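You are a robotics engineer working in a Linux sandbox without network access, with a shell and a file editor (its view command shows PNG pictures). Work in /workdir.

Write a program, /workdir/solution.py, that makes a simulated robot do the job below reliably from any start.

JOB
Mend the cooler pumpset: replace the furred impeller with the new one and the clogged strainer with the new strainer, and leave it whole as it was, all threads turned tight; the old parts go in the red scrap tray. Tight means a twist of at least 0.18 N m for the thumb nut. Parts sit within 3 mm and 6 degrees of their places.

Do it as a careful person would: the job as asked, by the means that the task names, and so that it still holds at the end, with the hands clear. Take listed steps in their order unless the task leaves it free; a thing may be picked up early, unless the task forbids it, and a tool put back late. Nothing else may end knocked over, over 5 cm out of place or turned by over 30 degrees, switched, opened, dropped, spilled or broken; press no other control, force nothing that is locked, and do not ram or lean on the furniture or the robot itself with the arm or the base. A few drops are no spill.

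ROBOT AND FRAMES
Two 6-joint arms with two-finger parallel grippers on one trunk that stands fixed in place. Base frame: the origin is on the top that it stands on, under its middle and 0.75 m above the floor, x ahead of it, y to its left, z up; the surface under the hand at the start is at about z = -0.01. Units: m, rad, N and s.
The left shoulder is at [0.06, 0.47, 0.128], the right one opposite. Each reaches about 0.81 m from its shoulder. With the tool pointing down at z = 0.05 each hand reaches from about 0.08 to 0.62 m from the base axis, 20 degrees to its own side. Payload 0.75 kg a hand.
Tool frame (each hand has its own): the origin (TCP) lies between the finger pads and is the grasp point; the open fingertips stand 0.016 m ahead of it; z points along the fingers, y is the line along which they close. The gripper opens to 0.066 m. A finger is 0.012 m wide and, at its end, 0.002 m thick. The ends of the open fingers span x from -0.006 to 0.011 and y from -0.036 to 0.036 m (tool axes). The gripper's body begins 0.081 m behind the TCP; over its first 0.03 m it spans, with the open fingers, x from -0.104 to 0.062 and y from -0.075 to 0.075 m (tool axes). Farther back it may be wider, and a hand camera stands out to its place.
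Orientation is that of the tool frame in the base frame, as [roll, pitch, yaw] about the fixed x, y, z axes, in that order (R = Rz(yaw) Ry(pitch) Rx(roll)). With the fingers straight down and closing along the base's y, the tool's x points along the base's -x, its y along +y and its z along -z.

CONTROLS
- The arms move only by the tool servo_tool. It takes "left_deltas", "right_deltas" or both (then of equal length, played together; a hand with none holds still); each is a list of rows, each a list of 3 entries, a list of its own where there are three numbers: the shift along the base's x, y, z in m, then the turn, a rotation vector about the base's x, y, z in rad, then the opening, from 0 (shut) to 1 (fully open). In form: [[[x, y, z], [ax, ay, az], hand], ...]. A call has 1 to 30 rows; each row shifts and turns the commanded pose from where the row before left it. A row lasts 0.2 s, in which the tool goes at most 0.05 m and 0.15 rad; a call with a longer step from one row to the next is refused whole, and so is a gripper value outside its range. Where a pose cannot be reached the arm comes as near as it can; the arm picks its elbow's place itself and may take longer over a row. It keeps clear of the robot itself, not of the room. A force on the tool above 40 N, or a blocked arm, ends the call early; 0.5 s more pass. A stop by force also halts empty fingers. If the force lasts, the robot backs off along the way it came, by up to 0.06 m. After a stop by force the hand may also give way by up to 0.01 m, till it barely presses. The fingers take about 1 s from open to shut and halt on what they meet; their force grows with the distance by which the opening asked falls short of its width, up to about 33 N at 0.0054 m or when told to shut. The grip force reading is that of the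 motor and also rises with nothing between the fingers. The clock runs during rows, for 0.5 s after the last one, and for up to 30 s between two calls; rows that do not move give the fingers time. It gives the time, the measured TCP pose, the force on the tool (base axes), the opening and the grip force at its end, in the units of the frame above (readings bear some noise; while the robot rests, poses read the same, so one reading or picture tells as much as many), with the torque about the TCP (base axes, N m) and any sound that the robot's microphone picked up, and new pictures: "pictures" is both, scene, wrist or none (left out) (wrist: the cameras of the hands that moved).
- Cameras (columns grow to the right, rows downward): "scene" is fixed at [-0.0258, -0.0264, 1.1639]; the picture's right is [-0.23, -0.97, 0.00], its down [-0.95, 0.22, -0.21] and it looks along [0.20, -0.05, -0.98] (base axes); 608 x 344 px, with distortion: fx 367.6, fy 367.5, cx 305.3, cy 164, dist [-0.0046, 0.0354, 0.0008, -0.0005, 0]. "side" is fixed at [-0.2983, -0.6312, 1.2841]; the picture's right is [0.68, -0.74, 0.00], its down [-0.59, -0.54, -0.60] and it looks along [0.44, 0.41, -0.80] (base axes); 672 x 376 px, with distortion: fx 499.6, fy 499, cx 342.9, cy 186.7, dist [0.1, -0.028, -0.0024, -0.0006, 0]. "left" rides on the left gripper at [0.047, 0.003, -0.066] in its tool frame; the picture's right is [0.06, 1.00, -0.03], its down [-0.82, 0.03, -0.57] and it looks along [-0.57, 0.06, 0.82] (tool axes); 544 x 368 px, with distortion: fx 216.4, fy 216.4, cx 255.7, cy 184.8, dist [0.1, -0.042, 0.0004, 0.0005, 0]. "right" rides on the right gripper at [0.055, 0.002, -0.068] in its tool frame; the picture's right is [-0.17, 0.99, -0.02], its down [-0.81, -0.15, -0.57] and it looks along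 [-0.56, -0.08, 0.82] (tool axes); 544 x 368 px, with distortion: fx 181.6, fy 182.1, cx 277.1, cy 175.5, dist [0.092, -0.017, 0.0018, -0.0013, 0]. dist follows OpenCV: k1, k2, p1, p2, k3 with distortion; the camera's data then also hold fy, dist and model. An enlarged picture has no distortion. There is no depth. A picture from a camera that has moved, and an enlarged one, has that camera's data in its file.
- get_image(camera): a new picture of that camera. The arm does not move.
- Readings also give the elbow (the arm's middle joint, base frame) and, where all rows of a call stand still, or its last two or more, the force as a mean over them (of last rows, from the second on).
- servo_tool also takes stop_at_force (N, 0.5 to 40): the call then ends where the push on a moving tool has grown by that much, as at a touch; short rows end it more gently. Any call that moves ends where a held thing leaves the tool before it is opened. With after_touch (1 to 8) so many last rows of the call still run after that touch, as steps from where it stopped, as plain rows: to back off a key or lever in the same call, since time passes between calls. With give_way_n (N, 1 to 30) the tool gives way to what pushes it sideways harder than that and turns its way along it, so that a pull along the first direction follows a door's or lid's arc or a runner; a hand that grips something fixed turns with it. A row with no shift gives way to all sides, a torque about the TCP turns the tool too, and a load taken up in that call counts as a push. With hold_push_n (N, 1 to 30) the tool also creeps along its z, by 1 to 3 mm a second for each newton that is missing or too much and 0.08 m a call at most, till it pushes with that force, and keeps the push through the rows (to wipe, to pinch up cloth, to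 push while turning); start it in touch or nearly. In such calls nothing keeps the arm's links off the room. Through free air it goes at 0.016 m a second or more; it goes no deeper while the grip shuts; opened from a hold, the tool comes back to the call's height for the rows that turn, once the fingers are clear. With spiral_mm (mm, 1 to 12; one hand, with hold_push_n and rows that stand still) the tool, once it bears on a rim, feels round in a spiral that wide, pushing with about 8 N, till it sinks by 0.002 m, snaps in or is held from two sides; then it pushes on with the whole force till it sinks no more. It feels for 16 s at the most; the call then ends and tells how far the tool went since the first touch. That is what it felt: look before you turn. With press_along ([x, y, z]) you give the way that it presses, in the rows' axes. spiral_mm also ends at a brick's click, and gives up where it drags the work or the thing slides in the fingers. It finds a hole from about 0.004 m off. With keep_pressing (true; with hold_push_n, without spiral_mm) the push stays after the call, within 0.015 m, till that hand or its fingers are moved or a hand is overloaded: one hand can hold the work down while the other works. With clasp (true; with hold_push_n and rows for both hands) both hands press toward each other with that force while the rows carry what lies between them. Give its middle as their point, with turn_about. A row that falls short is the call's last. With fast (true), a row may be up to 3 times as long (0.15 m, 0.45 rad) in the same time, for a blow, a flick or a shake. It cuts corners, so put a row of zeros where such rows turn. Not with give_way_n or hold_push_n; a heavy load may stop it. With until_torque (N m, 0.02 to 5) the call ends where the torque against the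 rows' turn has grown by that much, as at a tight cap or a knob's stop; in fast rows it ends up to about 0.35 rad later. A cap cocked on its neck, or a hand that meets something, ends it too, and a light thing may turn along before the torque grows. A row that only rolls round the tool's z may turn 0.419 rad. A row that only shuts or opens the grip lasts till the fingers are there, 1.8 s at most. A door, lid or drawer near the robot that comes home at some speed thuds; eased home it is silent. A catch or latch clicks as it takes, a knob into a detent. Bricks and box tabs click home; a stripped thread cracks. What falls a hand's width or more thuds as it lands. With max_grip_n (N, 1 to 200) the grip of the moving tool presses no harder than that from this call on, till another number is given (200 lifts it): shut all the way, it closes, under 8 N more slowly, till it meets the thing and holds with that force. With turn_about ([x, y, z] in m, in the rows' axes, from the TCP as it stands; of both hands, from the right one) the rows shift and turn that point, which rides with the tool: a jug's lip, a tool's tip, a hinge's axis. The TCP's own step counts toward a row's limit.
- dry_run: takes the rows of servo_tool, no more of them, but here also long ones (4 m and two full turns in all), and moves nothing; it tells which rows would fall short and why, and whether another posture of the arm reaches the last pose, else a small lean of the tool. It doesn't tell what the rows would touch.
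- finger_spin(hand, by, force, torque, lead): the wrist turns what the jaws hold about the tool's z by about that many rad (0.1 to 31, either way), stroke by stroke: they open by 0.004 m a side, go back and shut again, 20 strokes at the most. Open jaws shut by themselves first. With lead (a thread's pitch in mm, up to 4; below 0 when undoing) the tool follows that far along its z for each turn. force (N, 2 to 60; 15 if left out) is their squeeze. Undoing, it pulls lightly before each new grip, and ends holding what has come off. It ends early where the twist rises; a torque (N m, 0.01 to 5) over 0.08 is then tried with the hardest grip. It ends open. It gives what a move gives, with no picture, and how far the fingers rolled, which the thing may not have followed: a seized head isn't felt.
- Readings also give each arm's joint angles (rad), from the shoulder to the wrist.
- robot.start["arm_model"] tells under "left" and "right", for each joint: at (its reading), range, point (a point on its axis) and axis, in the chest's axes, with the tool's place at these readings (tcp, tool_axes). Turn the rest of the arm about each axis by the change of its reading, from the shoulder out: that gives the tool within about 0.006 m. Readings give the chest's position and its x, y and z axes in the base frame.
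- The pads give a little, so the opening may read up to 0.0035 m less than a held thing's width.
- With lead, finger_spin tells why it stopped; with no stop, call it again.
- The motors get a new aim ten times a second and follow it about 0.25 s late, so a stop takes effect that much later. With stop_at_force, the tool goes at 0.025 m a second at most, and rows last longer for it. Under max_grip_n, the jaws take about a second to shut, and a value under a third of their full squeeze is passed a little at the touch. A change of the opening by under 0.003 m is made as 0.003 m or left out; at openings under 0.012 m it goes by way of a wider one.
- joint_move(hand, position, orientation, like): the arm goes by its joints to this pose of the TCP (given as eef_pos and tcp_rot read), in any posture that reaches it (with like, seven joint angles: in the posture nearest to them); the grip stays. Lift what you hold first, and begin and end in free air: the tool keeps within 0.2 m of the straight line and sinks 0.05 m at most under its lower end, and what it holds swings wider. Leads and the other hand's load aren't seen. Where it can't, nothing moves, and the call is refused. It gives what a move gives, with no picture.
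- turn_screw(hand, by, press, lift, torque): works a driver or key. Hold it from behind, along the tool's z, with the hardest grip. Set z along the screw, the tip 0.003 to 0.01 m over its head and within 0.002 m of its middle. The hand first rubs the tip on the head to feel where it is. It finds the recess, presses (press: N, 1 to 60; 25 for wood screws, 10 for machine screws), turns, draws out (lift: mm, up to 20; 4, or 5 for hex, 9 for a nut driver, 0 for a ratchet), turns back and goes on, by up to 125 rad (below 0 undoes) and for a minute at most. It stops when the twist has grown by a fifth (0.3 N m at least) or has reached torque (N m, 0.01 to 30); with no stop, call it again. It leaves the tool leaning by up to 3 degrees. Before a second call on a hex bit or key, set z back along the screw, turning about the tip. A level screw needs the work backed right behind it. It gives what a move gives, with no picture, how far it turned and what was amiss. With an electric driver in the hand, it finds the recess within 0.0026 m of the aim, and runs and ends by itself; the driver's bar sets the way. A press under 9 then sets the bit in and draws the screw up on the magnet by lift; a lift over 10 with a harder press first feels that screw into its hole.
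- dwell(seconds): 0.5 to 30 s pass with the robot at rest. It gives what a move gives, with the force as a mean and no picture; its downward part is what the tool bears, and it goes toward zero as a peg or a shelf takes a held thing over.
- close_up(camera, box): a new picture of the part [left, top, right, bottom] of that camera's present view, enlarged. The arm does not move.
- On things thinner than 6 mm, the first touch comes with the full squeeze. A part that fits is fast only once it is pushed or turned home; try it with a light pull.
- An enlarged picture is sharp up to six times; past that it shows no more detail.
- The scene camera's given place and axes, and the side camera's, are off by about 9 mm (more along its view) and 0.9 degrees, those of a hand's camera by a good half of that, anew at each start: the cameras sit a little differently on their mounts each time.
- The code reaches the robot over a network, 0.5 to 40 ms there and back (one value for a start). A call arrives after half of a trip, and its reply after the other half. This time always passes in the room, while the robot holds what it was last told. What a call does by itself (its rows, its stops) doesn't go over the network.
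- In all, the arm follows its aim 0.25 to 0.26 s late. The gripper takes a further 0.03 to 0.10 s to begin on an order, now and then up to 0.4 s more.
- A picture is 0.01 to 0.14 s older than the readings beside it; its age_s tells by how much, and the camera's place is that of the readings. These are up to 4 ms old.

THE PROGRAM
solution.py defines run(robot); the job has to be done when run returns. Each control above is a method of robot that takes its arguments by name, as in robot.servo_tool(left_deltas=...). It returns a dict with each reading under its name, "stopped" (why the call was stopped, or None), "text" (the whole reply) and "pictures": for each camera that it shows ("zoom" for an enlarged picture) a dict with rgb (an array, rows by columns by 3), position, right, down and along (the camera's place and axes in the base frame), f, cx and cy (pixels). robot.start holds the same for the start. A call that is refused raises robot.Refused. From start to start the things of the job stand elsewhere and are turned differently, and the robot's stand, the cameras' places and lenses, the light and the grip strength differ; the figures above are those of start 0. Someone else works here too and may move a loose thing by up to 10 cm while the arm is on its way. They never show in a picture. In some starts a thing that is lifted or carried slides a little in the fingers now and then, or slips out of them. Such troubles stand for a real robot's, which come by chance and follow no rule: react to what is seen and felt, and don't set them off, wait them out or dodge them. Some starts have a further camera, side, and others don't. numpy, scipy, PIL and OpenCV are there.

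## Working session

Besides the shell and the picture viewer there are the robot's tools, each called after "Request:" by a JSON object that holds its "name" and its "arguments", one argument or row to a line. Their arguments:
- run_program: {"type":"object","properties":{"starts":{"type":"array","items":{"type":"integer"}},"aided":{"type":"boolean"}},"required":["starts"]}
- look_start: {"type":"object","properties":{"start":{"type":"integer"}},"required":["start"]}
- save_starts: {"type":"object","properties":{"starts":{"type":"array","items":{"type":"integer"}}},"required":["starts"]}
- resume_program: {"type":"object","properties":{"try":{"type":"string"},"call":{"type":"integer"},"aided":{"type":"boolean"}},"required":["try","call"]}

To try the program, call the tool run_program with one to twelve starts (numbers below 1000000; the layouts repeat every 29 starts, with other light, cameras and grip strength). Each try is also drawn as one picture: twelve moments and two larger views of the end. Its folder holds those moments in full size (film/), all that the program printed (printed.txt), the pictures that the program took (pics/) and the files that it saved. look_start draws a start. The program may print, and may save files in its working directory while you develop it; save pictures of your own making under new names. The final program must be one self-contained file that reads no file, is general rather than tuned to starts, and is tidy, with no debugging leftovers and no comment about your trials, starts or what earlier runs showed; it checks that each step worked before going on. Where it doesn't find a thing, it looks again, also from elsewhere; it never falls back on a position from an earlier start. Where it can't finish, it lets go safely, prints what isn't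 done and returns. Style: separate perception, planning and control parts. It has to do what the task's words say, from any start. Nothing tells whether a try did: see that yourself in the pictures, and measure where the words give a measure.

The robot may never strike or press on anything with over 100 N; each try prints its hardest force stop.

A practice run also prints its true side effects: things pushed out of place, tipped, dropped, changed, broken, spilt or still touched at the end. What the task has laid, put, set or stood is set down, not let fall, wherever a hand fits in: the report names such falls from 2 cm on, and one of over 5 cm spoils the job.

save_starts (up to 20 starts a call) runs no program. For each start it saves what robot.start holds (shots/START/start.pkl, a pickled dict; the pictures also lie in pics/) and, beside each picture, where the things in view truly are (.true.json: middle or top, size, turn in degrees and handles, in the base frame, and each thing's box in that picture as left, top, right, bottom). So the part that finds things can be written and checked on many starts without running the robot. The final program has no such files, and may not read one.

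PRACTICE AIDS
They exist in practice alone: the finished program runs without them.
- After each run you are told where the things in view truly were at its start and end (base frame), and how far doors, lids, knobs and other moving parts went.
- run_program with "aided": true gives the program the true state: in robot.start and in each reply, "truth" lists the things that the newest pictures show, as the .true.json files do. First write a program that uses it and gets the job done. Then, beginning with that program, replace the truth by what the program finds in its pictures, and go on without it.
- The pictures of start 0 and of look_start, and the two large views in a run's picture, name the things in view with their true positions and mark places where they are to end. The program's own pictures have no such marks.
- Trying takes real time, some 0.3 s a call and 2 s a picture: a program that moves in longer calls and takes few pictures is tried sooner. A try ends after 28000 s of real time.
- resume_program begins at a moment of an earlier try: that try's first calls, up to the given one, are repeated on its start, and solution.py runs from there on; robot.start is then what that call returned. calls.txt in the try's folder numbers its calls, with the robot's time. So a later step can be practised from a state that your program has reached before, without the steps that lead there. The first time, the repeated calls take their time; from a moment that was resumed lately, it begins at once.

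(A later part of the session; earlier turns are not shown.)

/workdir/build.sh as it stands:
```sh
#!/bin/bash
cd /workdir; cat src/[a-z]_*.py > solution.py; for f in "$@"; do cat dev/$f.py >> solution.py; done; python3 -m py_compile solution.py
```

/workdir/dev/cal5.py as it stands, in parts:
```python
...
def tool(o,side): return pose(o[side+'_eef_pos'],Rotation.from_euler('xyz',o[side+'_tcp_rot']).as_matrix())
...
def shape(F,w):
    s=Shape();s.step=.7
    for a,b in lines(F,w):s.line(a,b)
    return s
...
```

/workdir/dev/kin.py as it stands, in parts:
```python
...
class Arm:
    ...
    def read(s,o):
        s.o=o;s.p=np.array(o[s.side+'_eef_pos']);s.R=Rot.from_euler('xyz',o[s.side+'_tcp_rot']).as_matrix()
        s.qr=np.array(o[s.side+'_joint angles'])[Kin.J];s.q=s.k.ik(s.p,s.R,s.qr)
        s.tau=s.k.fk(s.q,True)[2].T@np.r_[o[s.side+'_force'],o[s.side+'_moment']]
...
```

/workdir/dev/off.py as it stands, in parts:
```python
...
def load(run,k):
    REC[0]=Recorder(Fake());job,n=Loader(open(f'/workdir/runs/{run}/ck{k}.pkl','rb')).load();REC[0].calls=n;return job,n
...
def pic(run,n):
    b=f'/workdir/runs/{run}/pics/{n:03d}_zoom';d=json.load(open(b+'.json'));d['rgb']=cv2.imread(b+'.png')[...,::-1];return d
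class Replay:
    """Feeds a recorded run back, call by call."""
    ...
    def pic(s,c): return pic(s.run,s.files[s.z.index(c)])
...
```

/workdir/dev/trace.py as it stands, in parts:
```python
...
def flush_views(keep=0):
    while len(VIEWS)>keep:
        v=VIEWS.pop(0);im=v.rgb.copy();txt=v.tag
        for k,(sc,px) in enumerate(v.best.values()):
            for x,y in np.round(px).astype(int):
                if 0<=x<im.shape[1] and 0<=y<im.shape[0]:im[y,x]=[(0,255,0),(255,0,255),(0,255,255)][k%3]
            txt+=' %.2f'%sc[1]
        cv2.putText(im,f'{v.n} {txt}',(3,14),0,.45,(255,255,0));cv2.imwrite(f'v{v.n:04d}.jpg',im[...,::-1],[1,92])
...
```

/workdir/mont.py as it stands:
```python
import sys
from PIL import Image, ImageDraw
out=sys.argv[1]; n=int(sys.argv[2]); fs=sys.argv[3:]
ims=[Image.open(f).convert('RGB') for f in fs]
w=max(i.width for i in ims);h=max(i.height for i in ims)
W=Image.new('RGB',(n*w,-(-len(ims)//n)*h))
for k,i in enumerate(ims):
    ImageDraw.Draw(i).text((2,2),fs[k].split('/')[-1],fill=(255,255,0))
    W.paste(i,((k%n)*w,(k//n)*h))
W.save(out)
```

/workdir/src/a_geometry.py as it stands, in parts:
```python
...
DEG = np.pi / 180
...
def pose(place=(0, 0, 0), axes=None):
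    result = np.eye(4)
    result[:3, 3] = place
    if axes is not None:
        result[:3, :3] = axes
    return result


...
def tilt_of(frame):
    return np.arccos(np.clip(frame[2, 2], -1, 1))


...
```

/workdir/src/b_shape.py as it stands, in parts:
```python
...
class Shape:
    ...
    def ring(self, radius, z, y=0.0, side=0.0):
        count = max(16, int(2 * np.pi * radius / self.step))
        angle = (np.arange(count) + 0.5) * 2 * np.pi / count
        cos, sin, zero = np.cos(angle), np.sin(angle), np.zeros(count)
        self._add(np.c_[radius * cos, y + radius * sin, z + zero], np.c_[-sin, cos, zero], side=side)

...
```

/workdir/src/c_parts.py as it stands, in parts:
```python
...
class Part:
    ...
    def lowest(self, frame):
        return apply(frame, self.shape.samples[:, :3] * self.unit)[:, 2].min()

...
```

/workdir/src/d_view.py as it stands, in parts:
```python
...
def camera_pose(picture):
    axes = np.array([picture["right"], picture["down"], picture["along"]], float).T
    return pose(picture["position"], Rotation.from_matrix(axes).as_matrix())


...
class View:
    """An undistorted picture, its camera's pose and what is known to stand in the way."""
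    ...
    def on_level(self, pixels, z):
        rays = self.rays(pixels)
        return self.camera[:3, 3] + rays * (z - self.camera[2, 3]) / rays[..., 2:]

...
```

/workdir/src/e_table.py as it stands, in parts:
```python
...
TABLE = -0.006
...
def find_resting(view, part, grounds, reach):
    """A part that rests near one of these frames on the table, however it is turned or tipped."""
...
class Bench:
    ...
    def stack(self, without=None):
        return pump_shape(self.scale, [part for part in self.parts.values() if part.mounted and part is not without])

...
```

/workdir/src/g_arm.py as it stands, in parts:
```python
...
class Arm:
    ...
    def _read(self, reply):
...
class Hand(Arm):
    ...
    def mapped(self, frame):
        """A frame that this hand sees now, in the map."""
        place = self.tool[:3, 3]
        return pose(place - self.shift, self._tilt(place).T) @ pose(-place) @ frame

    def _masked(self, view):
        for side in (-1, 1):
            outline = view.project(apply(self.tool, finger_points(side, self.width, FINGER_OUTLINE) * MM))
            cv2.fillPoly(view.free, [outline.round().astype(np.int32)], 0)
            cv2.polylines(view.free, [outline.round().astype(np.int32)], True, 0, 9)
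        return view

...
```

```bash
cd /workdir && cat dev/off.py dev/debug.py dev/trace.py; cat res.sh lg.sh; ls runs | tail -20; cat /tmp/t4.py
```

```text
import os,json,sys
os.chdir('/tmp/w');exec(open('/workdir/solution.py').read())
class Fake:
    Refused=KeyError;start={}
def load(run,k):
    REC[0]=Recorder(Fake());job,n=Loader(open(f'/workdir/runs/{run}/ck{k}.pkl','rb')).load();REC[0].calls=n;return job,n
Loader.find_class=lambda s,m,n: globals()[n] if not m.startswith(('numpy','builtins','scipy','copyreg','collections')) and n in globals() else (KeyError if n=='Refused' else pickle.Unpickler.find_class(s,m,n))
def pic(run,n):
    b=f'/workdir/runs/{run}/pics/{n:03d}_zoom';d=json.load(open(b+'.json'));d['rgb']=cv2.imread(b+'.png')[...,::-1];return d
class Replay:
    """Feeds a recorded run back, call by call."""
    class Refused(Exception): pass
    def __init__(s,run,start=None,n=0):
        s.run=run;s.tr={c:(nm,a,r) for c,nm,a,r in pickle.load(open(f'/workdir/runs/{run}/trace.pkl','rb'))};s.n=n
        s.z=[c for c,(nm,a,r) in s.tr.items() if nm=='close_up']
        s.files=sorted([int(f.split('_')[0]) for f in os.listdir(f'/workdir/runs/{run}/pics') if f.endswith('zoom.png')])
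        s.start=pickle.load(open(f'/workdir/shots/{start}/start.pkl','rb')) if start is not None else {}
    def pic(s,c): return pic(s.run,s.files[s.z.index(c)])
    def __getattr__(s,name):
        def call(**k):
            if s.tr[s.n+1][0]==name: s.n+=1
            elif name!='close_up':
                while s.tr[s.n+1][0]!=name: s.n+=1
                s.n+=1
            r=dict(s.tr[s.n][2])
            if name=='close_up': r['pictures']={'zoom':s.pic(s.n)}
            return r
        return call
import pickle, time, zlib
np.set_printoptions(precision=2,suppress=True,linewidth=200)
def fmt(g): return np.r_[g[:3]*1e3,g[3:]/DEG]
NPIC=[0]
def dump(view,items,text):
    im=view.rgb.copy()
    for k,(sh,T) in enumerate(items):
        for p in view.outline(sh,T)[1]:
            x,y=np.round(p).astype(int);im[y,x]=[(0,255,0),(255,0,255),(0,255,255)][k%3]
    NPIC[0]+=1;cv2.putText(im,f'{NPIC[0]} {text}',(3,14),0,.45,(255,255,0));cv2.imwrite(f'v{NPIC[0]:03d}.png',im[...,::-1])
def extra(o): return [l for l in o['text'].split('\n') if not l.startswith(('left_','right_','chest','t:','right joints allow','left joints allow'))]
class Recorder:
    def __init__(s,robot,calls=0): s.robot=robot;s.start=robot.start;s.Refused=robot.Refused;s.calls=calls;s.truth=robot.start.get('truth',[]);s.trace=[];s.t=0
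    def __getattr__(s,name):
        f=getattr(s.robot,name)
        def call(**k):
            r=f(**k);s.calls+=1;s.t=r.get('t',s.t)
            if r.get('pictures'): s.pic=list(r['pictures'].values())[0];s.truth=r.get('truth',[])
            s.trace.append((s.calls,name,k,{a:b for a,b in r.items() if a not in('pictures','truth')}))
            if name!='close_up':
                e=[l for l in extra(r) if l and not l.startswith('stops so far')]
                if e: log('   !!',name,[l[:230] for l in e])
            return r
        return call
# development harness: logging, overlays, checkpoints
import traceback,sys,os
cv2.setNumThreads(1)
LOG=open('log.txt','w');REC=[None];VIEWS=[]
def log(*a): print(f'[{REC[0].calls} {REC[0].t:.0f}]',*a,file=LOG,flush=True)
def flush_views(keep=0):
    while len(VIEWS)>keep:
        v=VIEWS.pop(0);im=v.rgb.copy();txt=v.tag
        for k,(sc,px) in enumerate(v.best.values()):
            for x,y in np.round(px).astype(int):
                if 0<=x<im.shape[1] and 0<=y<im.shape[0]:im[y,x]=[(0,255,0),(255,0,255),(0,255,255)][k%3]
            txt+=' %.2f'%sc[1]
        cv2.putText(im,f'{v.n} {txt}',(3,14),0,.45,(255,255,0));cv2.imwrite(f'v{v.n:04d}.jpg',im[...,::-1],[1,92])
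_vi=View.__init__
def vi(s,*a,**k):
    _vi(s,*a,**k);s.n=REC[0].calls;s.best={};s.tag='/'.join([f.name for f in traceback.extract_stack() if f.name not in('vi','_close_up','view','map_view','w','<lambda>','<listcomp>')][-3:]);flush_views();VIEWS.append(s)
View.__init__=vi
_refine=refine
def refine(view,shape,*a,**k):
    f=_refine(view,shape,*a,**k)
    if f.count and f.score()>view.best.get(id(shape),[(-1,)])[0][0]: view.best[id(shape)]=((f.score(),f.support),view.outline(shape,f.frame)[1])
    return f
def sups(): return ' '.join('%.2f'%b[0][1] for b in VIEWS[-1].best.values()) if VIEWS else ''
def hook(cls,name,after):
    f=getattr(cls,name)
    def w(s,*a,**k):
        r=f(s,*a,**k);log(name,after(s,r,*a,**k));return r
    setattr(cls,name,w)
def rel(s):
    h=s.hand;T=inverse(h.pump@h.held.seat())@h.tool@h.hold;n=h.held.kind.symmetry
    return f'rel {T[:3,3]*1e3} tilt {T[:2,2]/DEG} yaw {wrap(yaw_of(T)/DEG,360/n) if n else 0:.1f}' if length(T[:3,3])<.08 else ''
hook(Worker,'watch_held',lambda s,r,*a:f'{sups()} hold {s.hand.hold[:3,3]*1e3} {s.hand.hold[:2,2]/DEG} {rel(s)}')
hook(Worker,'watch_mounted',lambda s,r,p,*a:f'{sups()} rise {p.rise:.2f} {fmt(offset(s.hand.pump@p.seat(p.rise),r))} tool {apply(inverse(r),s.hand.tool[:3,3])*1e3} {(inverse(s.hand.pump)@s.hand.tool)[:2,2]/DEG} w {s.hand.width}')
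hook(Worker,'watch_loose',lambda s,r,p,f,*a:f'{sups()} {fmt(gap(f,r))} map {p.frame[:3,3]*1e3}')
hook(View,'brightness',lambda s,r,p:f'{r:.0f} n {s.shows(p).sum()}')
hook(Arm,'shove',lambda s,r,*a:f'{r} z {s.tool[2,3]*1e3:.1f} F {s.force}')
Arm.doubt=0.
hook(Worker,'gauge_scale',lambda s,r:f'{s.bench.scale:.4f} -> {r:.4f}')
hook(Worker,'close_on',lambda s,r,p,*a:f'{s.hand.width*1e3:.1f} of {p.kind.grip*p.unit*1e3:.1f} hold {s.hand.hold[:3,3]*1e3} {s.hand.hold[:2,2]/DEG}')
hook(Hand,'register',lambda s,r,*a:f'{s.side} {s.shift*1e3} {rotvec(s.droop)/DEG}')
hook(Hand,'calibrate',lambda s,r:f'{sups()} {s.mount[:3,3]*1e3}')
hook(Arm,'feed',lambda s,r,g,*a,**k:f'left {r*1e3:.1f} F {s.force} err {fmt(s.error(g))}')
hook(Arm,'heave',lambda s,r,*a,**k:f'left {r*1e3:.1f} F {s.force} wound {s.wound*1e3}')
hook(Arm,'roll',lambda s,r,*a,**k:f'{s.angles[5]:.3f} cmd {s.command[5]:.3f} twist {s.effort[5]:.2f} {r}')
hook(Bench,'spot_part',lambda s,r,e,p:f'{p.name} {r} {sups()} {np.r_[p.frame[:3,3]*1e3,tilt_of(p.frame)/DEG] if p.frame is not None else None}')
hook(Job,'plan',lambda s,r,p,w,n:f'{p.name} {r.hand.side} cost {r.cost:.1f} slant {np.arctan2(r.grasp[2,0],-r.grasp[2,2])/DEG:.0f} to {r.target.where} {r.target.frame[:2,3]} yaw {yaw_of(r.target.frame@r.grasp@DOWN)/DEG:.0f}')
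class Saver(pickle.Pickler):
    def persistent_id(s,o): return 'robot' if isinstance(o,Recorder) else None
class Loader(pickle.Unpickler):
    def persistent_load(s,p): return REC[0]
    def find_class(s,m,n): return globals()[n] if m==__name__ else super().find_class(m,n)
Kind.__reduce_ex__=lambda s,p:(kind_named,(s.build.__name__[4:].upper(),))
def kind_named(n): return globals()[n]
View.__getstate__=lambda s:dict(camera=s.camera)
def checkpoint(job,k):
    import types
    m=types.ModuleType(__name__);vars(m).update(globals());sys.modules[__name__]=m
    Saver(open(f'ck{k}.pkl','wb')).dump((job,REC[0].calls))
NT=[0]
def ti(s,m):
    Exception.__init__(s,m);log('!! TROUBLE',m,[f.name for f in traceback.extract_stack() if f.name!='w'][-6:-1]);NT[0]+=1
    if NT[0]>MAXT: raise RuntimeError('too many troubles')
Trouble.__init__=ti
MAXT=6
RESUME=None
def run(robot):
    REC[0]=robot=Recorder(robot);first=0
    if RESUME: first=RESUME[1];job,robot.calls=Loader(open(f'/workdir/runs/{RESUME[0]}/ck{first}.pkl','rb')).load()
    else: job=Job(robot)
    try:
        for k,(text,action,*a) in list(enumerate(job.steps()))[first:]:
            checkpoint(job,k);log('=====',k,text);
            if not job.attempt(text,action,*a): print('GAVE UP',k);break
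        else: print('ALL DONE')
    except Exception as e:
        log(traceback.format_exc());print('FAILED',k,text,repr(e))
    finally: flush_views();pickle.dump(robot.trace,open('trace.pkl','wb'));log('cpu',time.process_time())
#!/bin/bash
# res.sh RUN STEP : build for resuming
cd /workdir; ./build.sh debug trace; sed -i "s/^RESUME=None/RESUME=('$1',$2)/" solution.py; grep "===== $2 " runs/$1/log.txt
#!/bin/bash
# lg.sh RUN [from step] [to step]
sed -n "/===== ${2:-0} /,/===== ${3:-99} /p" /workdir/runs/$1/log.txt | grep -v '^ ' | tr -s ' ' | cut -c1-${W:-170}
024_start8
024_start9
025_start8
026_start8
027_start8
028_start8
029_start8
030_start5
031_start14
031_start31
031_start33
031_start34
031_start36
031_start37
031_start39
031_start41
031_start42
031_start43
031_start59
031_start66
exec(open('/workdir/dev/off.py').read())
run,k,name,where=sys.argv[1],int(sys.argv[2]),sys.argv[3],sys.argv[4]
job,n=load(run,k);REC[0].robot=Replay(run,None,n);b=job.bench;job.survey();p=b.parts[name]
if not p.mounted: b.spot_part(b.scene,p)
H=b.heights(p);im=cv2.applyColorMap(np.clip(np.sqrt(H/0.3)*255,0,255).astype(np.uint8),cv2.COLORMAP_VIRIDIS);im[~b.seen]//=3
for hs,col in((job.hands,(255,255,255)),(job.hands[:1],(0,0,255)),(job.hands[1:],(0,255,0))):
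    P=job.places(p,'table',hs)[::8];print([(q.frame[:2,3].round(2).tolist(),round(q.cost,1)) for q in P])
    for q in P: c=cell_of(q.frame[:3,3]);cv2.circle(im,(int(c[1]),int(c[0])),3,col,1)
im=cv2.resize(im[::-1,::-1],None,fx=2,fy=2,interpolation=0);cv2.imwrite('/tmp/h.png',im)
cv2.imwrite('/tmp/o.png',b.views[0].rgb[...,::-1])
t=time.time();c=job.plan(p,where,10);print(c.hand.side,c.cost,np.arctan2(c.grasp[2,0],-c.grasp[2,2])/DEG,c.target.where,c.target.frame[:2,3],time.time()-t)
```

```bash
cd /workdir && grep -n '!!\|STEP\|Trying' runs/031_start42/log.txt | tail -30; ls runs/031_start42 | head -30; ls runs/031_start42/pics | wc -l
```

```text
108:[261 385]    !! servo_tool ['stopped in row 3 (left hand): the arm was blocked; the commanded pose is now the measured one']
122:[272 395]    !! servo_tool ['stopped in row 3 (left hand): the arm was blocked; the commanded pose is now the measured one']
136:[285 408]    !! servo_tool ['stopped in row 3 (left hand): the arm was blocked; the commanded pose is now the measured one']
150:[296 418]    !! servo_tool ['stopped in row 3 (left hand): the arm was blocked; the commanded pose is now the measured one']
207:[453 597]    !! servo_tool ['stopped in row 8 (left hand): the force on the tool passed its limit at 40 N (the readings are from after the stop); the commanded pose is now the measured one']
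208:[453 597] !! TROUBLE the left arm was stopped on its way ['attempt', 'move', 'set_down', 'travel', 'glide']
209:[456 602]    !! servo_tool ['stopped in row 6 (left hand): the force on the tool passed its limit at 40 N (the readings are from after the stop); the commanded pose is now the measured one']
210:[456 602] !! TROUBLE the left arm was stopped on its way ['recover', 'park', 'set_down', 'travel', 'glide']
211:[458 605]    !! servo_tool ['stopped in row 5 (left hand): the held thing left the tool; the commanded pose is now the measured one']
212:[458 605] !! TROUBLE the new impeller slipped from the fingers ['attempt', 'recover', 'withdraw', 'glide', 'send']
224:[548 723] !! TROUBLE the new impeller is out of reach ['<module>', 'run', 'attempt', 'move', 'plan']
228:[582 761] !! TROUBLE the new impeller is out of reach ['<module>', 'run', 'attempt', 'move', 'plan']
232:[611 797] !! TROUBLE the new impeller is out of reach ['<module>', 'run', 'attempt', 'move', 'plan']
236:[645 836] !! TROUBLE the new impeller is out of reach ['<module>', 'run', 'attempt', 'move', 'plan']
calls.txt
ck0.pkl
ck1.pkl
ck2.pkl
ck3.pkl
ck4.pkl
ck5.pkl
ck6.pkl
film
film.png
log.txt
pics
printed.txt
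solution.py
trace.pkl
v0004.jpg
v0008.jpg
v0009.jpg
v0010.jpg
v0011.jpg
v0014.jpg
v0016.jpg
v0018.jpg
v0020.jpg
v0021.jpg
v0025.jpg
v0027.jpg
v0029.jpg
v0030.jpg
v0031.jpg
474
```

```bash
cd /workdir && sed -n 195,240p runs/031_start42/log.txt | cut -c1-200; ls runs/031_start42/v04[6-9]* runs/031_start42/v05[0-4]* | tr '\n' ' '
```

```text
[411 546] watch_held 0.73 hold [ 1.47 -0.05 34.21] [0.93 0.17] rel [ 0.84 -0.39 43.33] tilt [-1.2   1.67] yaw -4.6
[417 554] watch_held 0.74 hold [ 1.42  0.01 33.98] [1.35 0.05] 
[426 563] feed left 20.0 F [ 1.  -0.5 12. ] err [ -0.42   1.5  -19.98   0.37   0.23   0.17]
[430 567] watch_loose 0.77 [-0.01 -0.29  0.08 -0.11  0.52 -0.46] map [390.65 269.6    2.07]
[434 572] spot_part furred impeller True 0.77 [390.91 267.15  -5.54   1.03]
[434 572] ===== 6 fit the new impeller
[437 572] spot_part new impeller True 0.77 [274.49   6.05  -5.39   1.38]
[437 572] plan new impeller left cost 44.2 slant -36 to table [-0.06  0.11] yaw -30
[441 584] watch_loose 0.79 [ 1.98 -0.39  0.86 -1.05  0.93  1.16] map [275.36   4.88  -4.5 ]
[445 587] watch_loose 0.71 [-0.49  1.55 -0.37 -0.23 -0.01  0.32] map [275.3    6.65  -4.86]
[450 593] close_on 16.1 of 18.0 hold [18.07  0.64 29.32] [-33.87  -0.24]
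[452 594] watch_held 0.64 hold [17.68 -0.03 29.14] [-33.88   0.05] 
[453 597]    !! servo_tool ['stopped in row 8 (left hand): the force on the tool passed its limit at 40 N (the readings are from after the stop); the commanded pose is now the measured one']
[453 597] !! TROUBLE the left arm was stopped on its way ['attempt', 'move', 'set_down', 'travel', 'glide']
[456 602]    !! servo_tool ['stopped in row 6 (left hand): the force on the tool passed its limit at 40 N (the readings are from after the stop); the commanded pose is now the measured one']
[456 602] !! TROUBLE the left arm was stopped on its way ['recover', 'park', 'set_down', 'travel', 'glide']
[458 605]    !! servo_tool ['stopped in row 5 (left hand): the held thing left the tool; the commanded pose is now the measured one']
[458 605] !! TROUBLE the new impeller slipped from the fingers ['attempt', 'recover', 'withdraw', 'glide', 'send']
[472 618] spot_part new impeller False 0.46 None
[481 630] spot_part new impeller False 0.21 None
[489 638] spot_part new impeller False 0.17 None
[494 646] spot_part new impeller False 0.28 None
[501 652] spot_part new impeller False 0.44 None
[507 673] spot_part new impeller False 0.13 None
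[515 679] spot_part new impeller False 0.14 None
[523 687] spot_part new impeller False 0.08 None
[530 695] spot_part new impeller False 0.17 None
[537 707] spot_part new impeller False 0.21 None
[545 714] spot_part new impeller True 0.65 [206.71 102.13  19.53  91.54]
[548 723] !! TROUBLE the new impeller is out of reach ['<module>', 'run', 'attempt', 'move', 'plan']
[561 733] spot_part new impeller False 0.44 [206.71 102.13  19.53  91.54]
[571 745] spot_part new impeller False 0.18 [206.71 102.13  19.53  91.54]
[579 753] spot_part new impeller True 0.60 [207.24 125.61  19.47  89.98]
[582 761] !! TROUBLE the new impeller is out of reach ['<module>', 'run', 'attempt', 'move', 'plan']
[595 772] spot_part new impeller False 0.39 [207.24 125.61  19.47  89.98]
[605 784] spot_part new impeller False 0.20 [207.24 125.61  19.47  89.98]
[608 792] spot_part new impeller True 0.58 [205.68 130.58  19.47  89.98]
[611 797] !! TROUBLE the new impeller is out of reach ['<module>', 'run', 'attempt', 'move', 'plan']
[624 808] spot_part new impeller False 0.39 [205.68 130.58  19.47  89.98]
[634 820] spot_part new impeller False 0.18 [205.68 130.58  19.47  89.98]
[642 828] spot_part new impeller True 0.58 [207.89 125.22  19.47  89.87]
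[645 836] !! TROUBLE the new impeller is out of reach ['<module>', 'run', 'attempt', 'move', 'plan']
[645 836] Traceback (most recent call last):
  File "solution.py", line 2022, in run
    if not job.attempt(text,action,*a): print('GAVE UP',k);break
           ~~~~~~~~~~~^^^^^^^^^^^^^^^^
runs/031_start42/v0465.jpg runs/031_start42/v0466.jpg runs/031_start42/v0467.jpg runs/031_start42/v0468.jpg runs/031_start42/v0469.jpg runs/031_start42/v0470.jpg runs/031_start42/v0471.jpg runs/031_start42/v0472.jpg runs/031_start42/v0475.jpg runs/031_start42/v0476.jpg runs/031_start42/v0477.jpg runs/031_start42/v0478.jpg runs/031_start42/v0479.jpg runs/031_start42/v0480.jpg runs/031_start42/v0481.jpg runs/031_start42/v0483.jpg runs/031_start42/v0484.jpg runs/031_start42/v0485.jpg runs/031_start42/v0486.jpg runs/031_start42/v0487.jpg runs/031_start42/v0488.jpg runs/031_start42/v0489.jpg runs/031_start42/v0491.jpg runs/031_start42/v0492.jpg runs/031_start42/v0493.jpg runs/031_start42/v0494.jpg runs/031_start42/v0496.jpg runs/031_start42/v0497.jpg runs/031_start42/v0498.jpg runs/031_start42/v0499.jpg runs/031_start42/v0500.jpg runs/031_start42/v0501.jpg runs/031_start42/v0505.jpg runs/031_start42/v0506.jpg runs/031_start42/v0507.jpg runs/031_start42/v0509.jpg runs/031_start42/v0510.jpg runs/031_start42/v0511.jpg runs/031_start42/v0512.jpg runs/031_start42/v0513.jpg runs/031_start42/v0514.jpg runs/031_start42/v0515.jpg runs/031_start42/v0517.jpg runs/031_start42/v0518.jpg runs/031_start42/v0519.jpg runs/031_start42/v0520.jpg runs/031_start42/v0521.jpg runs/031_start42/v0522.jpg runs/031_start42/v0523.jpg runs/031_start42/v0525.jpg runs/031_start42/v0526.jpg runs/031_start42/v0527.jpg runs/031_start42/v0528.jpg runs/031_start42/v0529.jpg runs/031_start42/v0530.jpg runs/031_start42/v0533.jpg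 runs/031_start42/v0534.jpg runs/031_start42/v0535.jpg runs/031_start42/v0536.jpg runs/031_start42/v0537.jpg runs/031_start42/v0539.jpg runs/031_start42/v0540.jpg runs/031_start42/v0541.jpg runs/031_start42/v0542.jpg runs/031_start42/v0543.jpg runs/031_start42/v0544.jpg runs/031_start42/v0545.jpg runs/031_start42/v0547.jpg runs/031_start42/v0548.jpg 
```

```bash
cd /workdir && R=runs/031_start42; python3 mont.py /tmp/m.png 3 $R/v0467.jpg $R/v0468.jpg $R/v0476.jpg $R/v0484.jpg $R/v0492.jpg $R/v0497.jpg $R/v0506.jpg $R/v0510.jpg $R/v0518.jpg $R/v0526.jpg $R/v0534.jpg $R/v0540.jpg
```

```text
(no output)
```

View /tmp/m.png

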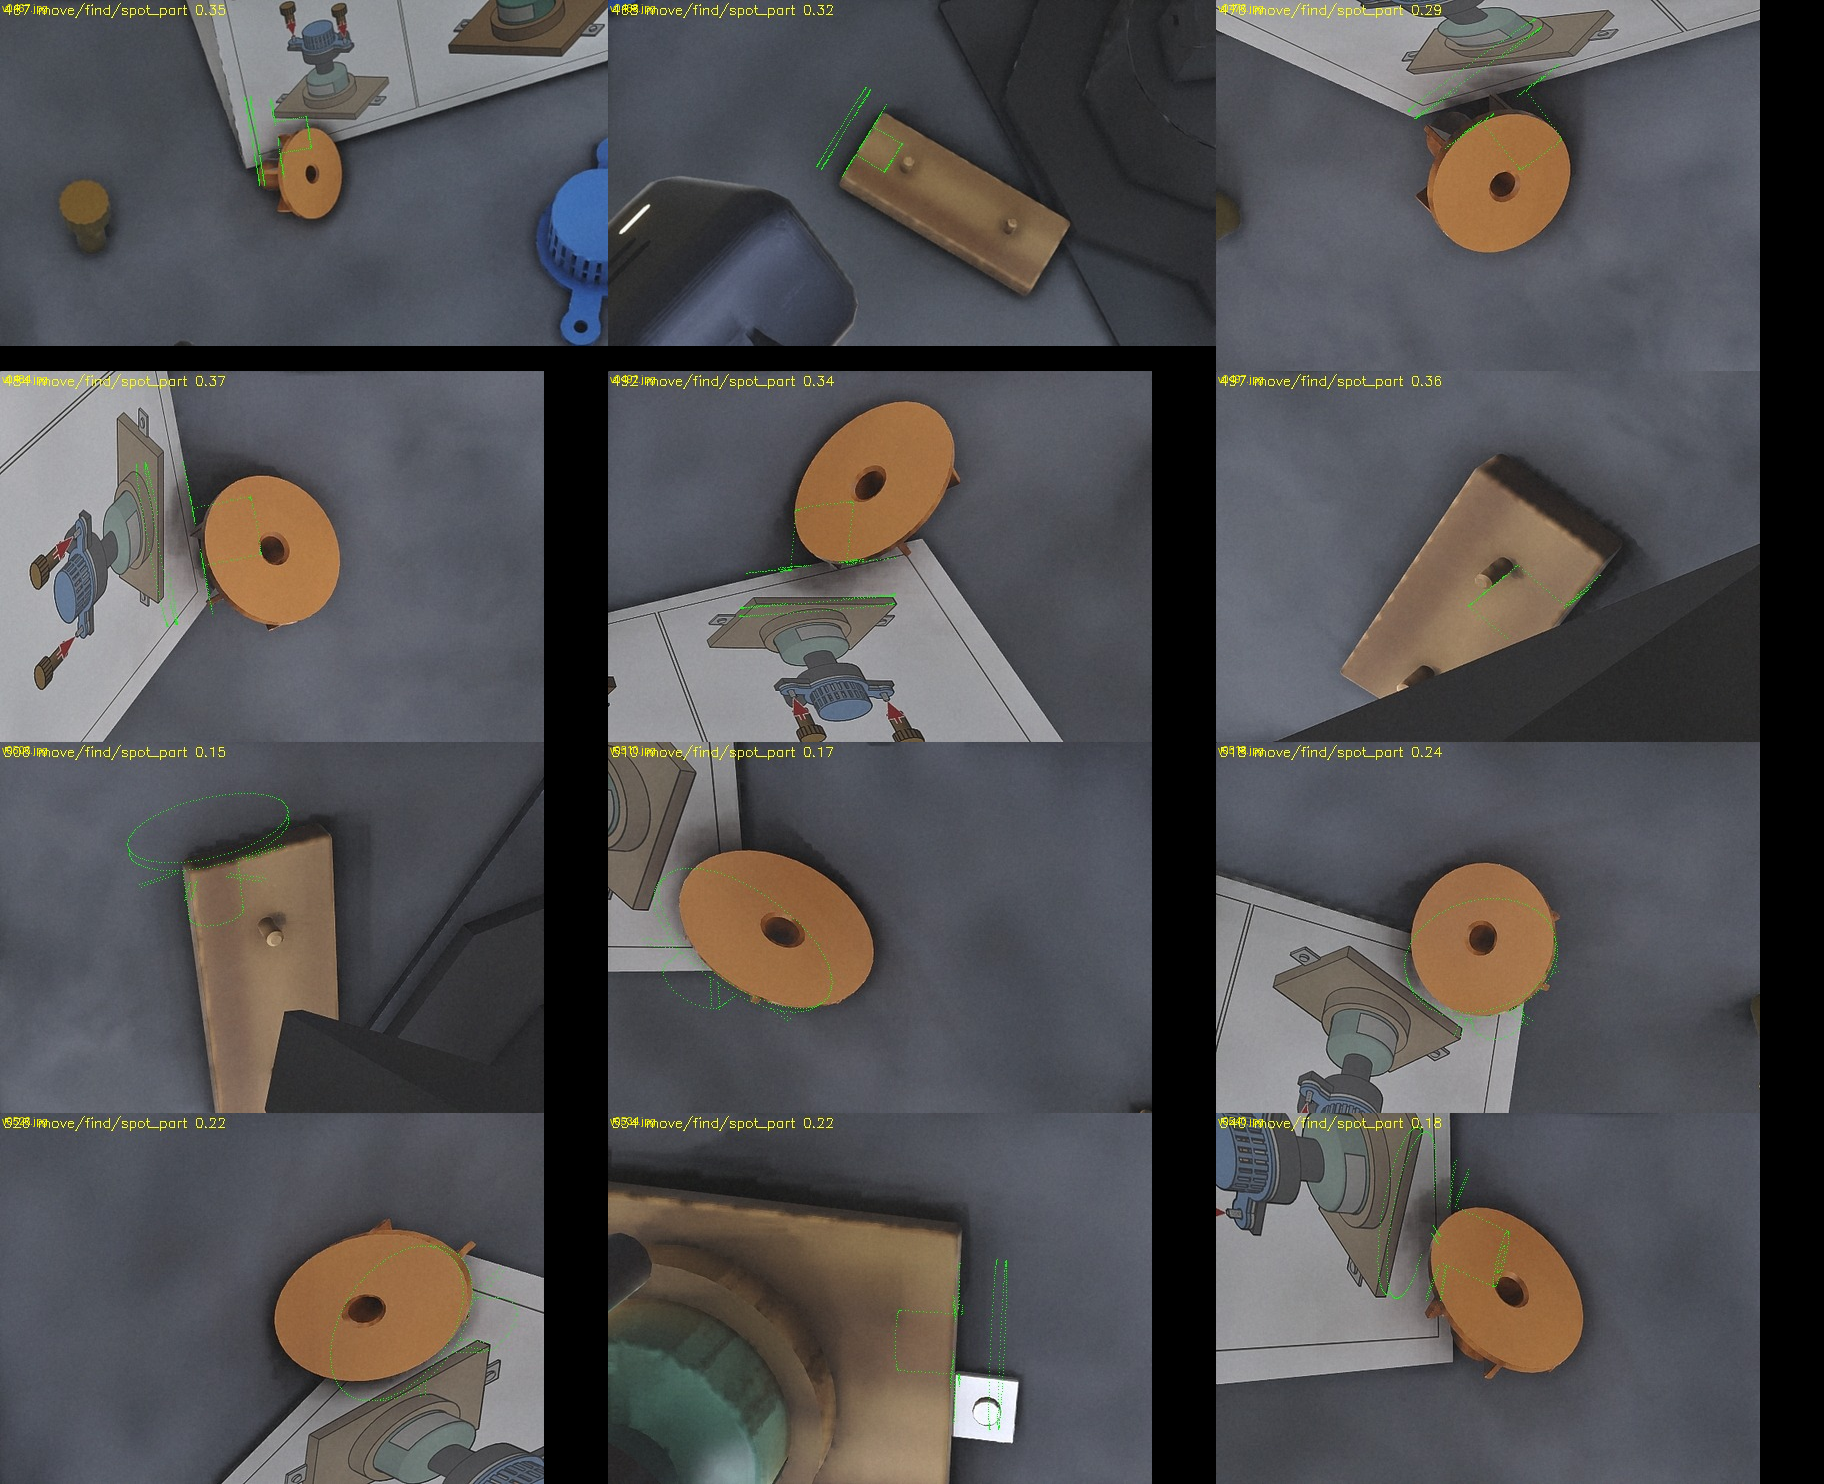

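```bash
cd /workdir && mkdir -p /tmp/w && ./build.sh debug trace && cat > /tmp/t5.py <<'E'
exec(open('/workdir/dev/off.py').read())
run='031_start42'
job,n=load(run,6);R=Replay(run,None,n);REC[0].robot=R;b=job.bench;p=b.parts['new impeller']
p.shape.ring(4.8,0,0)
for c,side in ((467,None),(476,1),(484,1),(492,1),(510,0),(518,0),(526,0),(540,0)):
    pc=R.pic(c);REC[0].calls=c
    if side is None: v=View(pc,b.scene.correction@camera_pose(b.scene.picture))
    else:
        h=job.hands[side];k=c
        while R.tr[k][0]=='close_up': k-=1
        h._read(R.tr[k][2]);v=View(pc,h.mapped(h.tool@h.mount))
    place=v.on_level(v.size/2,TABLE+0.02);place[2]=TABLE
    out=[]
    for t in (110,117,124,131):
        p.kind=p.kind._replace(tilts=(t,));t0=time.time()
        f=find_resting(v,p,[pose(place)],0.025);out.append((t,round(f.support,2),f.count,round(tilt_of(f.frame)/DEG,1),round(p.lowest(f.frame)*1e3)))
    print(c,out,round(time.time()-t0,1))
flush_views()
E
python3 /tmp/t5.py; cd /tmp/w; python3 /workdir/mont.py /tmp/m.png 3 v0467.jpg v0476.jpg v0484.jpg v0492.jpg v0510.jpg v0540.jpg
```

```text
467 [(110, 0.26, 346, np.float64(109.9), 7), (117, 0.7, 348, np.float64(125.8), 9), (124, 0.71, 348, np.float64(126.0), 8), (131, 0.71, 346, np.float64(126.4), 6)] 0.2
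476 [(110, 0.34, 351, np.float64(115.5), -11), (117, 0.74, 317, np.float64(125.8), -7), (124, 0.74, 317, np.float64(126.0), -7), (131, 0.74, 317, np.float64(126.1), -8)] 0.2
484 [(110, 0.41, 297, np.float64(119.5), -14), (117, 0.69, 286, np.float64(125.6), -8), (124, 0.71, 284, np.float64(126.1), -9), (131, 0.71, 280, np.float64(126.9), -10)] 0.2
492 [(110, 0.35, 292, np.float64(119.4), -9), (117, 0.72, 276, np.float64(125.7), -7), (124, 0.73, 274, np.float64(126.2), -8), (131, 0.73, 267, np.float64(126.9), -9)] 0.2
510 [(110, 0.14, 439, np.float64(111.7), -19), (117, 0.17, 331, np.float64(116.3), 12), (124, 0.54, 259, np.float64(126.7), 33), (131, 0.71, 249, np.float64(126.4), 36)] 0.2
518 [(110, 0.7, 255, np.float64(123.7), 24), (117, 0.73, 253, np.float64(127.7), 22), (124, 0.73, 253, np.float64(126.8), 22), (131, 0.74, 254, np.float64(132.8), 21)] 0.2
526 [(110, 0.2, 353, np.float64(110.2), 1), (117, 0.23, 359, np.float64(118.6), -7), (124, 0.45, 463, np.float64(127.8), -4), (131, 0.58, 264, np.float64(138.0), 1)] 0.2
540 [(110, 0.46, 404, np.float64(111.4), -5), (117, 0.71, 290, np.float64(121.4), 23), (124, 0.71, 289, np.float64(121.6), 23), (131, 0.71, 289, np.float64(121.6), 23)] 0.2
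```

View /tmp/m.png

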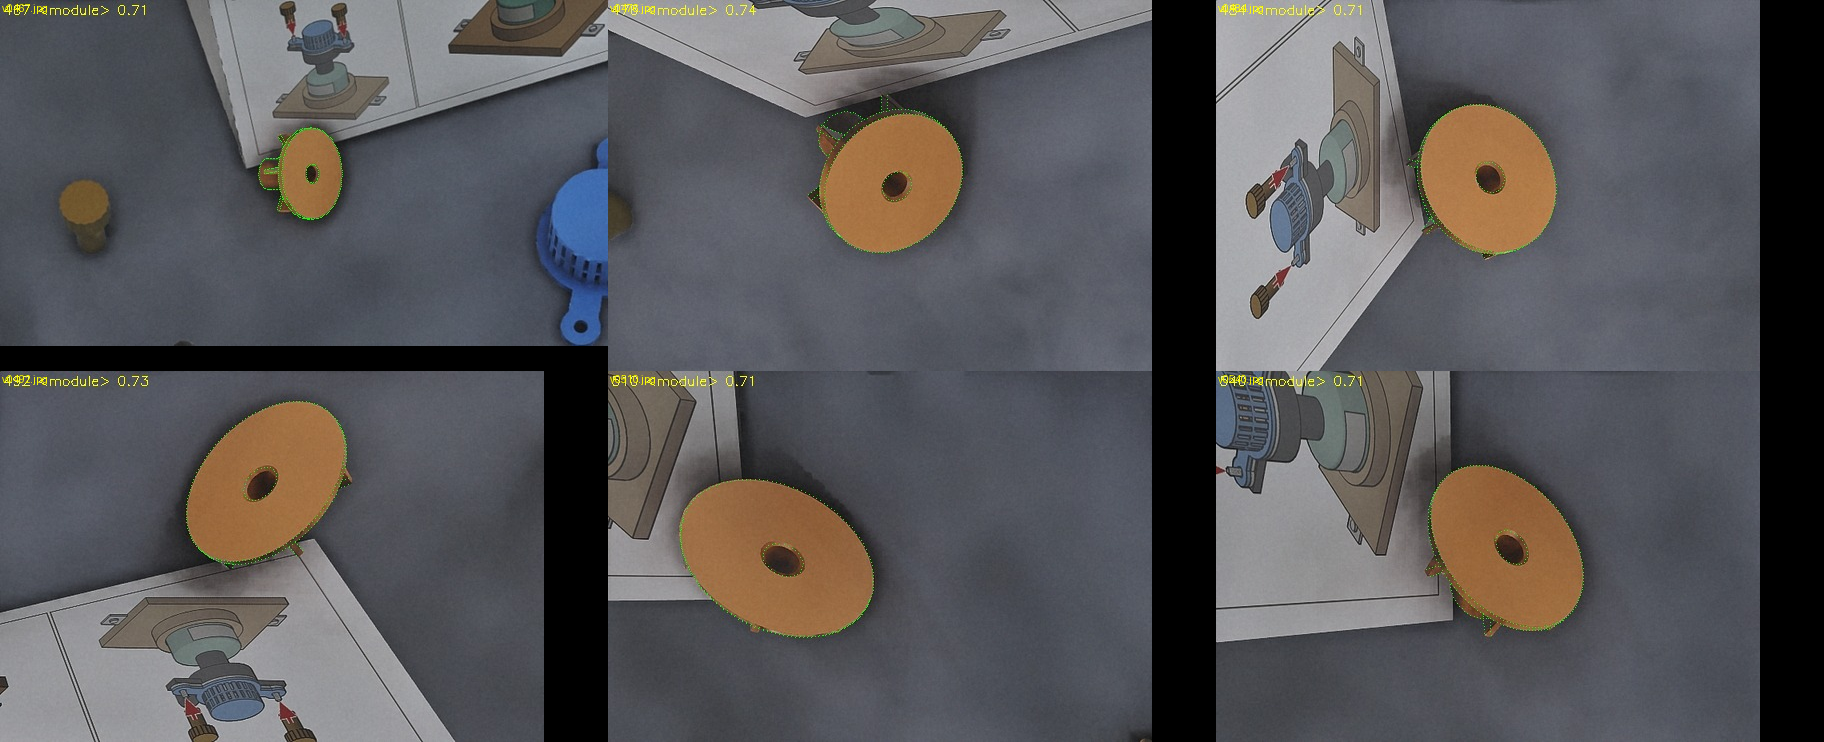

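```bash
cd /workdir && grep -H 'left the tool\|slipped\|has been moved\|not where it was' runs/*/log.txt | cut -c1-190; grep -il 'thud' runs/*/log.txt
```

```text
runs/012_start3/log.txt:    raise Dropped(f"the {part.name} slipped from the fingers")
runs/012_start3/log.txt:<run_path>.Dropped: the left nut slipped from the fingers
runs/014_start6/log.txt:    raise Trouble(f"the {part.name} is not where it was")
runs/014_start6/log.txt:<run_path>.Trouble: the new impeller is not where it was
runs/015_start1/log.txt:[657 866]    !! servo_tool ['stopped in row 2 (right hand): the held thing left the tool; the commanded pose is now the measured one']
runs/015_start1/log.txt:[657 866] !! TROUBLE the right nut slipped from the fingers ['fasten_nut', 'screw_down', 'tighten', 'grip', 'send']
runs/015_start1/log.txt:[697 943]    !! servo_tool ['stopped in row 3 (right hand): the held thing left the tool; the commanded pose is now the measured one']
runs/015_start1/log.txt:[697 943] !! TROUBLE the right nut slipped from the fingers ['fasten_nut', 'screw_down', 'tighten', 'roll', 'send']
runs/015_start1/log.txt:[753 1046]    !! servo_tool ['stopped in row 3 (right hand): the held thing left the tool; the commanded pose is now the measured one']
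runs/015_start1/log.txt:[753 1046] !! TROUBLE the right nut slipped from the fingers ['fasten_nut', 'screw_down', 'tighten', 'roll', 'send']
runs/015_start3/log.txt:[686 876]    !! servo_tool ['stopped in row 3 (right hand): the held thing left the tool; the commanded pose is now the measured one']
runs/015_start3/log.txt:[686 876] !! TROUBLE the right nut slipped from the fingers ['fasten_nut', 'screw_down', 'tighten', 'roll', 'send']
runs/015_start33/log.txt:[408 598] !! TROUBLE the furred impeller is not where it was ['run', 'attempt', 'move', 'pick_up', 'watch_standing']
runs/015_start33/log.txt:[734 1023]    !! servo_tool ['stopped in row 2 (right hand): the held thing left the tool; the commanded pose is now the measured one']
runs/015_start33/log.txt:[734 1023] !! TROUBLE the right nut slipped from the fingers ['fasten_nut', 'screw_down', 'tighten', 'roll', 'send']
runs/015_start33/log.txt:[770 1092] !! TROUBLE the left nut is not where it was ['run', 'attempt', 'move', 'pick_up', 'watch_standing']
runs/015_start33/log.txt:[895 1282]    !! servo_tool ['stopped in row 3 (right hand): the held thing left the tool; the commanded pose is now the measured one']
runs/015_start33/log.txt:[895 1282] !! TROUBLE the left nut slipped from the fingers ['fasten_nut', 'screw_down', 'tighten', 'roll', 'send']
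runs/015_start33/log.txt:    raise Dropped(f"the {part.name} slipped from the fingers")
runs/017_start10/log.txt:[641 846] !! TROUBLE the left nut is not where it was ['run', 'attempt', 'move', 'pick_up', 'watch_standing']
runs/017_start5/log.txt:[929 995] !! TROUBLE the right nut is not where it was ['run', 'attempt', 'move', 'pick_up', 'watch_standing']
runs/017_start7/log.txt:[562 689] !! TROUBLE the cover is not where it was ['run', 'attempt', 'move', 'pick_up', 'watch_standing']
runs/017_start9/log.txt:[341 472] !! TROUBLE the new impeller is not where it was ['run', 'attempt', 'move', 'pick_up', 'watch_standing']
runs/017_start9/log.txt:[353 491] !! TROUBLE the new impeller is not where it was ['run', 'attempt', 'move', 'pick_up', 'watch_standing']
runs/017_start9/log.txt:[365 511] !! TROUBLE the new impeller is not where it was ['run', 'attempt', 'move', 'pick_up', 'watch_standing']
runs/017_start9/log.txt:[377 530] !! TROUBLE the new impeller is not where it was ['run', 'attempt', 'move', 'pick_up', 'watch_standing']
runs/017_start9/log.txt:[389 549] !! TROUBLE the new impeller is not where it was ['run', 'attempt', 'move', 'pick_up', 'watch_standing']
runs/017_start9/log.txt:[401 569] !! TROUBLE the new impeller is not where it was ['run', 'attempt', 'move', 'pick_up', 'watch_standing']
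runs/024_start11/log.txt:[360 511] !! TROUBLE the new impeller is not where it was ['run', 'attempt', 'move', 'pick_up', 'watch_loose']
runs/024_start32/log.txt:[648 827]    !! servo_tool ['stopped in row 3 (left hand): the held thing left the tool; the commanded pose is now the measured one']
runs/024_start32/log.txt:[648 827] !! TROUBLE the left nut slipped from the fingers ['attempt', 'move', 'pick_up', 'glide', 'send']
runs/024_start41/log.txt:[794 955] !! TROUBLE the new strainer is not where it was ['run', 'attempt', 'move', 'pick_up', 'watch_loose']
runs/031_start14/log.txt:[300 432]    !! servo_tool ['stopped in row 1 (left hand): the held thing left the tool; the commanded pose is now the measured one']
runs/031_start14/log.txt:[300 432] !! TROUBLE the clogged strainer slipped from the fingers ['move', 'take_off', 'part_from_cover', 'relax', 'send']
runs/031_start31/log.txt:[521 688] !! TROUBLE the new impeller is not where it was ['run', 'attempt', 'move', 'pick_up', 'watch_loose']
runs/031_start41/log.txt:[410 572] !! TROUBLE the new impeller has been moved ['<module>', 'run', 'attempt', 'move', 'pick_up']
runs/031_start42/log.txt:[458 605]    !! servo_tool ['stopped in row 5 (left hand): the held thing left the tool; the commanded pose is now the measured one']
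runs/031_start42/log.txt:[458 605] !! TROUBLE the new impeller slipped from the fingers ['attempt', 'recover', 'withdraw', 'glide', 'send']
```

```bash
cd /workdir && cat runs/024_*/log.txt runs/031_*/log.txt | grep 'spot_part.*True' | awk '{n=$4" "$5; for(i=4;i<=NF;i++) if($i=="True"){s=$(i+1)}; if($5=="True") n=$4; print n, s}' | sort | awk '{k=$0; sub(/ [0-9.]+$/,"",k); a[k]=a[k]" "$NF} END{for(k in a) print k":"a[k]}' | cut -c1-200; cat runs/024_*/log.txt runs/031_*/log.txt | grep -c 'spot_part.*False'; grep -H 'spot_part.*False' runs/024_*/log.txt runs/031_*/log.txt | grep -v start42
cat > /tmp/t6.py <<'E'
exec(open('/workdir/dev/off.py').read())
run='031_start42'
job,n=load(run,6);R=Replay(run,None,n);REC[0].robot=R;b=job.bench;p=b.parts['new impeller']
p.shape.ring(4.8,0,0);p.kind=p.kind._replace(tilts=(0,126))
for c in range(467,643):
    if R.tr[c][0]!='close_up': continue
    side={'scene':None,'left':0,'right':1}[R.tr[c][1]['camera']]
    if R.tr[c][1]['box'][2]-R.tr[c][1]['box'][0]>280: continue
    pc=R.pic(c);REC[0].calls=c
    if side is None: v=View(pc,b.scene.correction@camera_pose(b.scene.picture))
    else:
        h=job.hands[side];k=c
        while R.tr[k][0]=='close_up': k-=1
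        h._read(R.tr[k][2]);v=h._masked(View(pc,h.tool@h.mount));v.camera=h.mapped(v.camera)
    v.obstacles=[(b.stack(),b.pump)]
    place=v.on_level(v.size/2,TABLE+0.02);place[2]=TABLE
    f=find_resting(v,p,[pose(place)],0.025)
    if f.support>0.42: print(c,side,round(f.support,2),f.count,round(tilt_of(f.frame)/DEG,1),round(p.lowest(f.frame)*1e3),f.frame[:2,3])
flush_views()
E
python3 /tmp/t6.py
```

```text
new impeller: 0.58 0.58 0.60 0.65 0.73 0.74 0.74 0.74 0.74 0.75 0.76 0.76 0.76 0.76 0.76 0.76 0.77 0.77 0.77 0.77 0.77 0.78 0.78 0.78 0.78 0.78 0.78 0.79 0.79 0.80 0.80 0.80 0.81 0.81 0.81 0.81 0.81 0
left nut: 0.65 0.69 0.74 0.77 0.77 0.78 0.79 0.79 0.80 0.81 0.81 0.81 0.82 0.90 0.90 0.91 0.91 0.96 0.98 0.98
clogged strainer: 0.72 0.72 0.73 0.75 0.76 0.76 0.76 0.77 0.77 0.77 0.77 0.77 0.78 0.78 0.78 0.79 0.79 0.79 0.79 0.79 0.80 0.80 0.80 0.80 0.81 0.81 0.81 0.82 0.82 0.82 0.82 0.82 0.82 0.82 0.83 0.83 0.
furred impeller: 0.70 0.72 0.76 0.77 0.77 0.77 0.77 0.78 0.78 0.79 0.79 0.80 0.80 0.80 0.80 0.80 0.81 0.81 0.81 0.81 0.81 0.82 0.82 0.82 0.82 0.82 0.83 0.83 0.83 0.83 0.83 0.83 0.83 0.84 0.84 0.84 0.8
right nut: 0.71 0.73 0.74 0.75 0.76 0.78 0.78 0.78 0.78 0.78 0.79 0.80 0.81 0.81 0.82 0.82 0.82 0.85 0.94
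new strainer: 0.73 0.76 0.76 0.77 0.78 0.78 0.78 0.78 0.80 0.80 0.80 0.80 0.80 0.80 0.81 0.81 0.81 0.82 0.82 0.82 0.82 0.83 0.83 0.83 0.83 0.83 0.83 0.83 0.84 0.84 0.84 0.84 0.84 0.85 0.85 0.85 0.86 0
cover: 0.78 0.78 0.80 0.82 0.82 0.83 0.86 0.86 0.88 0.90 0.90 0.90 0.91 0.91 0.92 0.92 0.92 0.93 0.93
16
467 None 0.71 347 126.1 7 [ 0.35 -0.06]
476 1 0.74 317 126.0 -7 [ 0.36 -0.07]
484 1 0.71 280 126.4 -9 [ 0.36 -0.07]
492 1 0.73 272 126.4 -8 [ 0.35 -0.07]
518 1 0.73 254 128.3 -9 [ 0.36 -0.06]
536 1 0.5 296 123.6 5 [0.11 0.03]
540 1 0.71 290 125.7 -6 [ 0.36 -0.06]
543 1 0.47 117 134.9 -25 [0.21 0.13]
556 None 0.7 347 126.1 7 [ 0.35 -0.06]
566 1 0.73 318 125.9 -7 [ 0.36 -0.07]
575 1 0.74 281 126.2 -8 [ 0.36 -0.07]
589 None 0.79 33 1.3 -7 [0.22 0.12]
590 None 0.71 347 126.1 7 [ 0.35 -0.06]
600 1 0.75 318 126.0 -7 [ 0.36 -0.07]
608 1 0.46 93 124.1 36 [0.2 0.1]
619 None 0.7 347 126.2 7 [ 0.35 -0.06]
629 1 0.73 317 126.0 -7 [ 0.36 -0.07]
638 1 0.72 279 126.4 -9 [ 0.36 -0.07]
```

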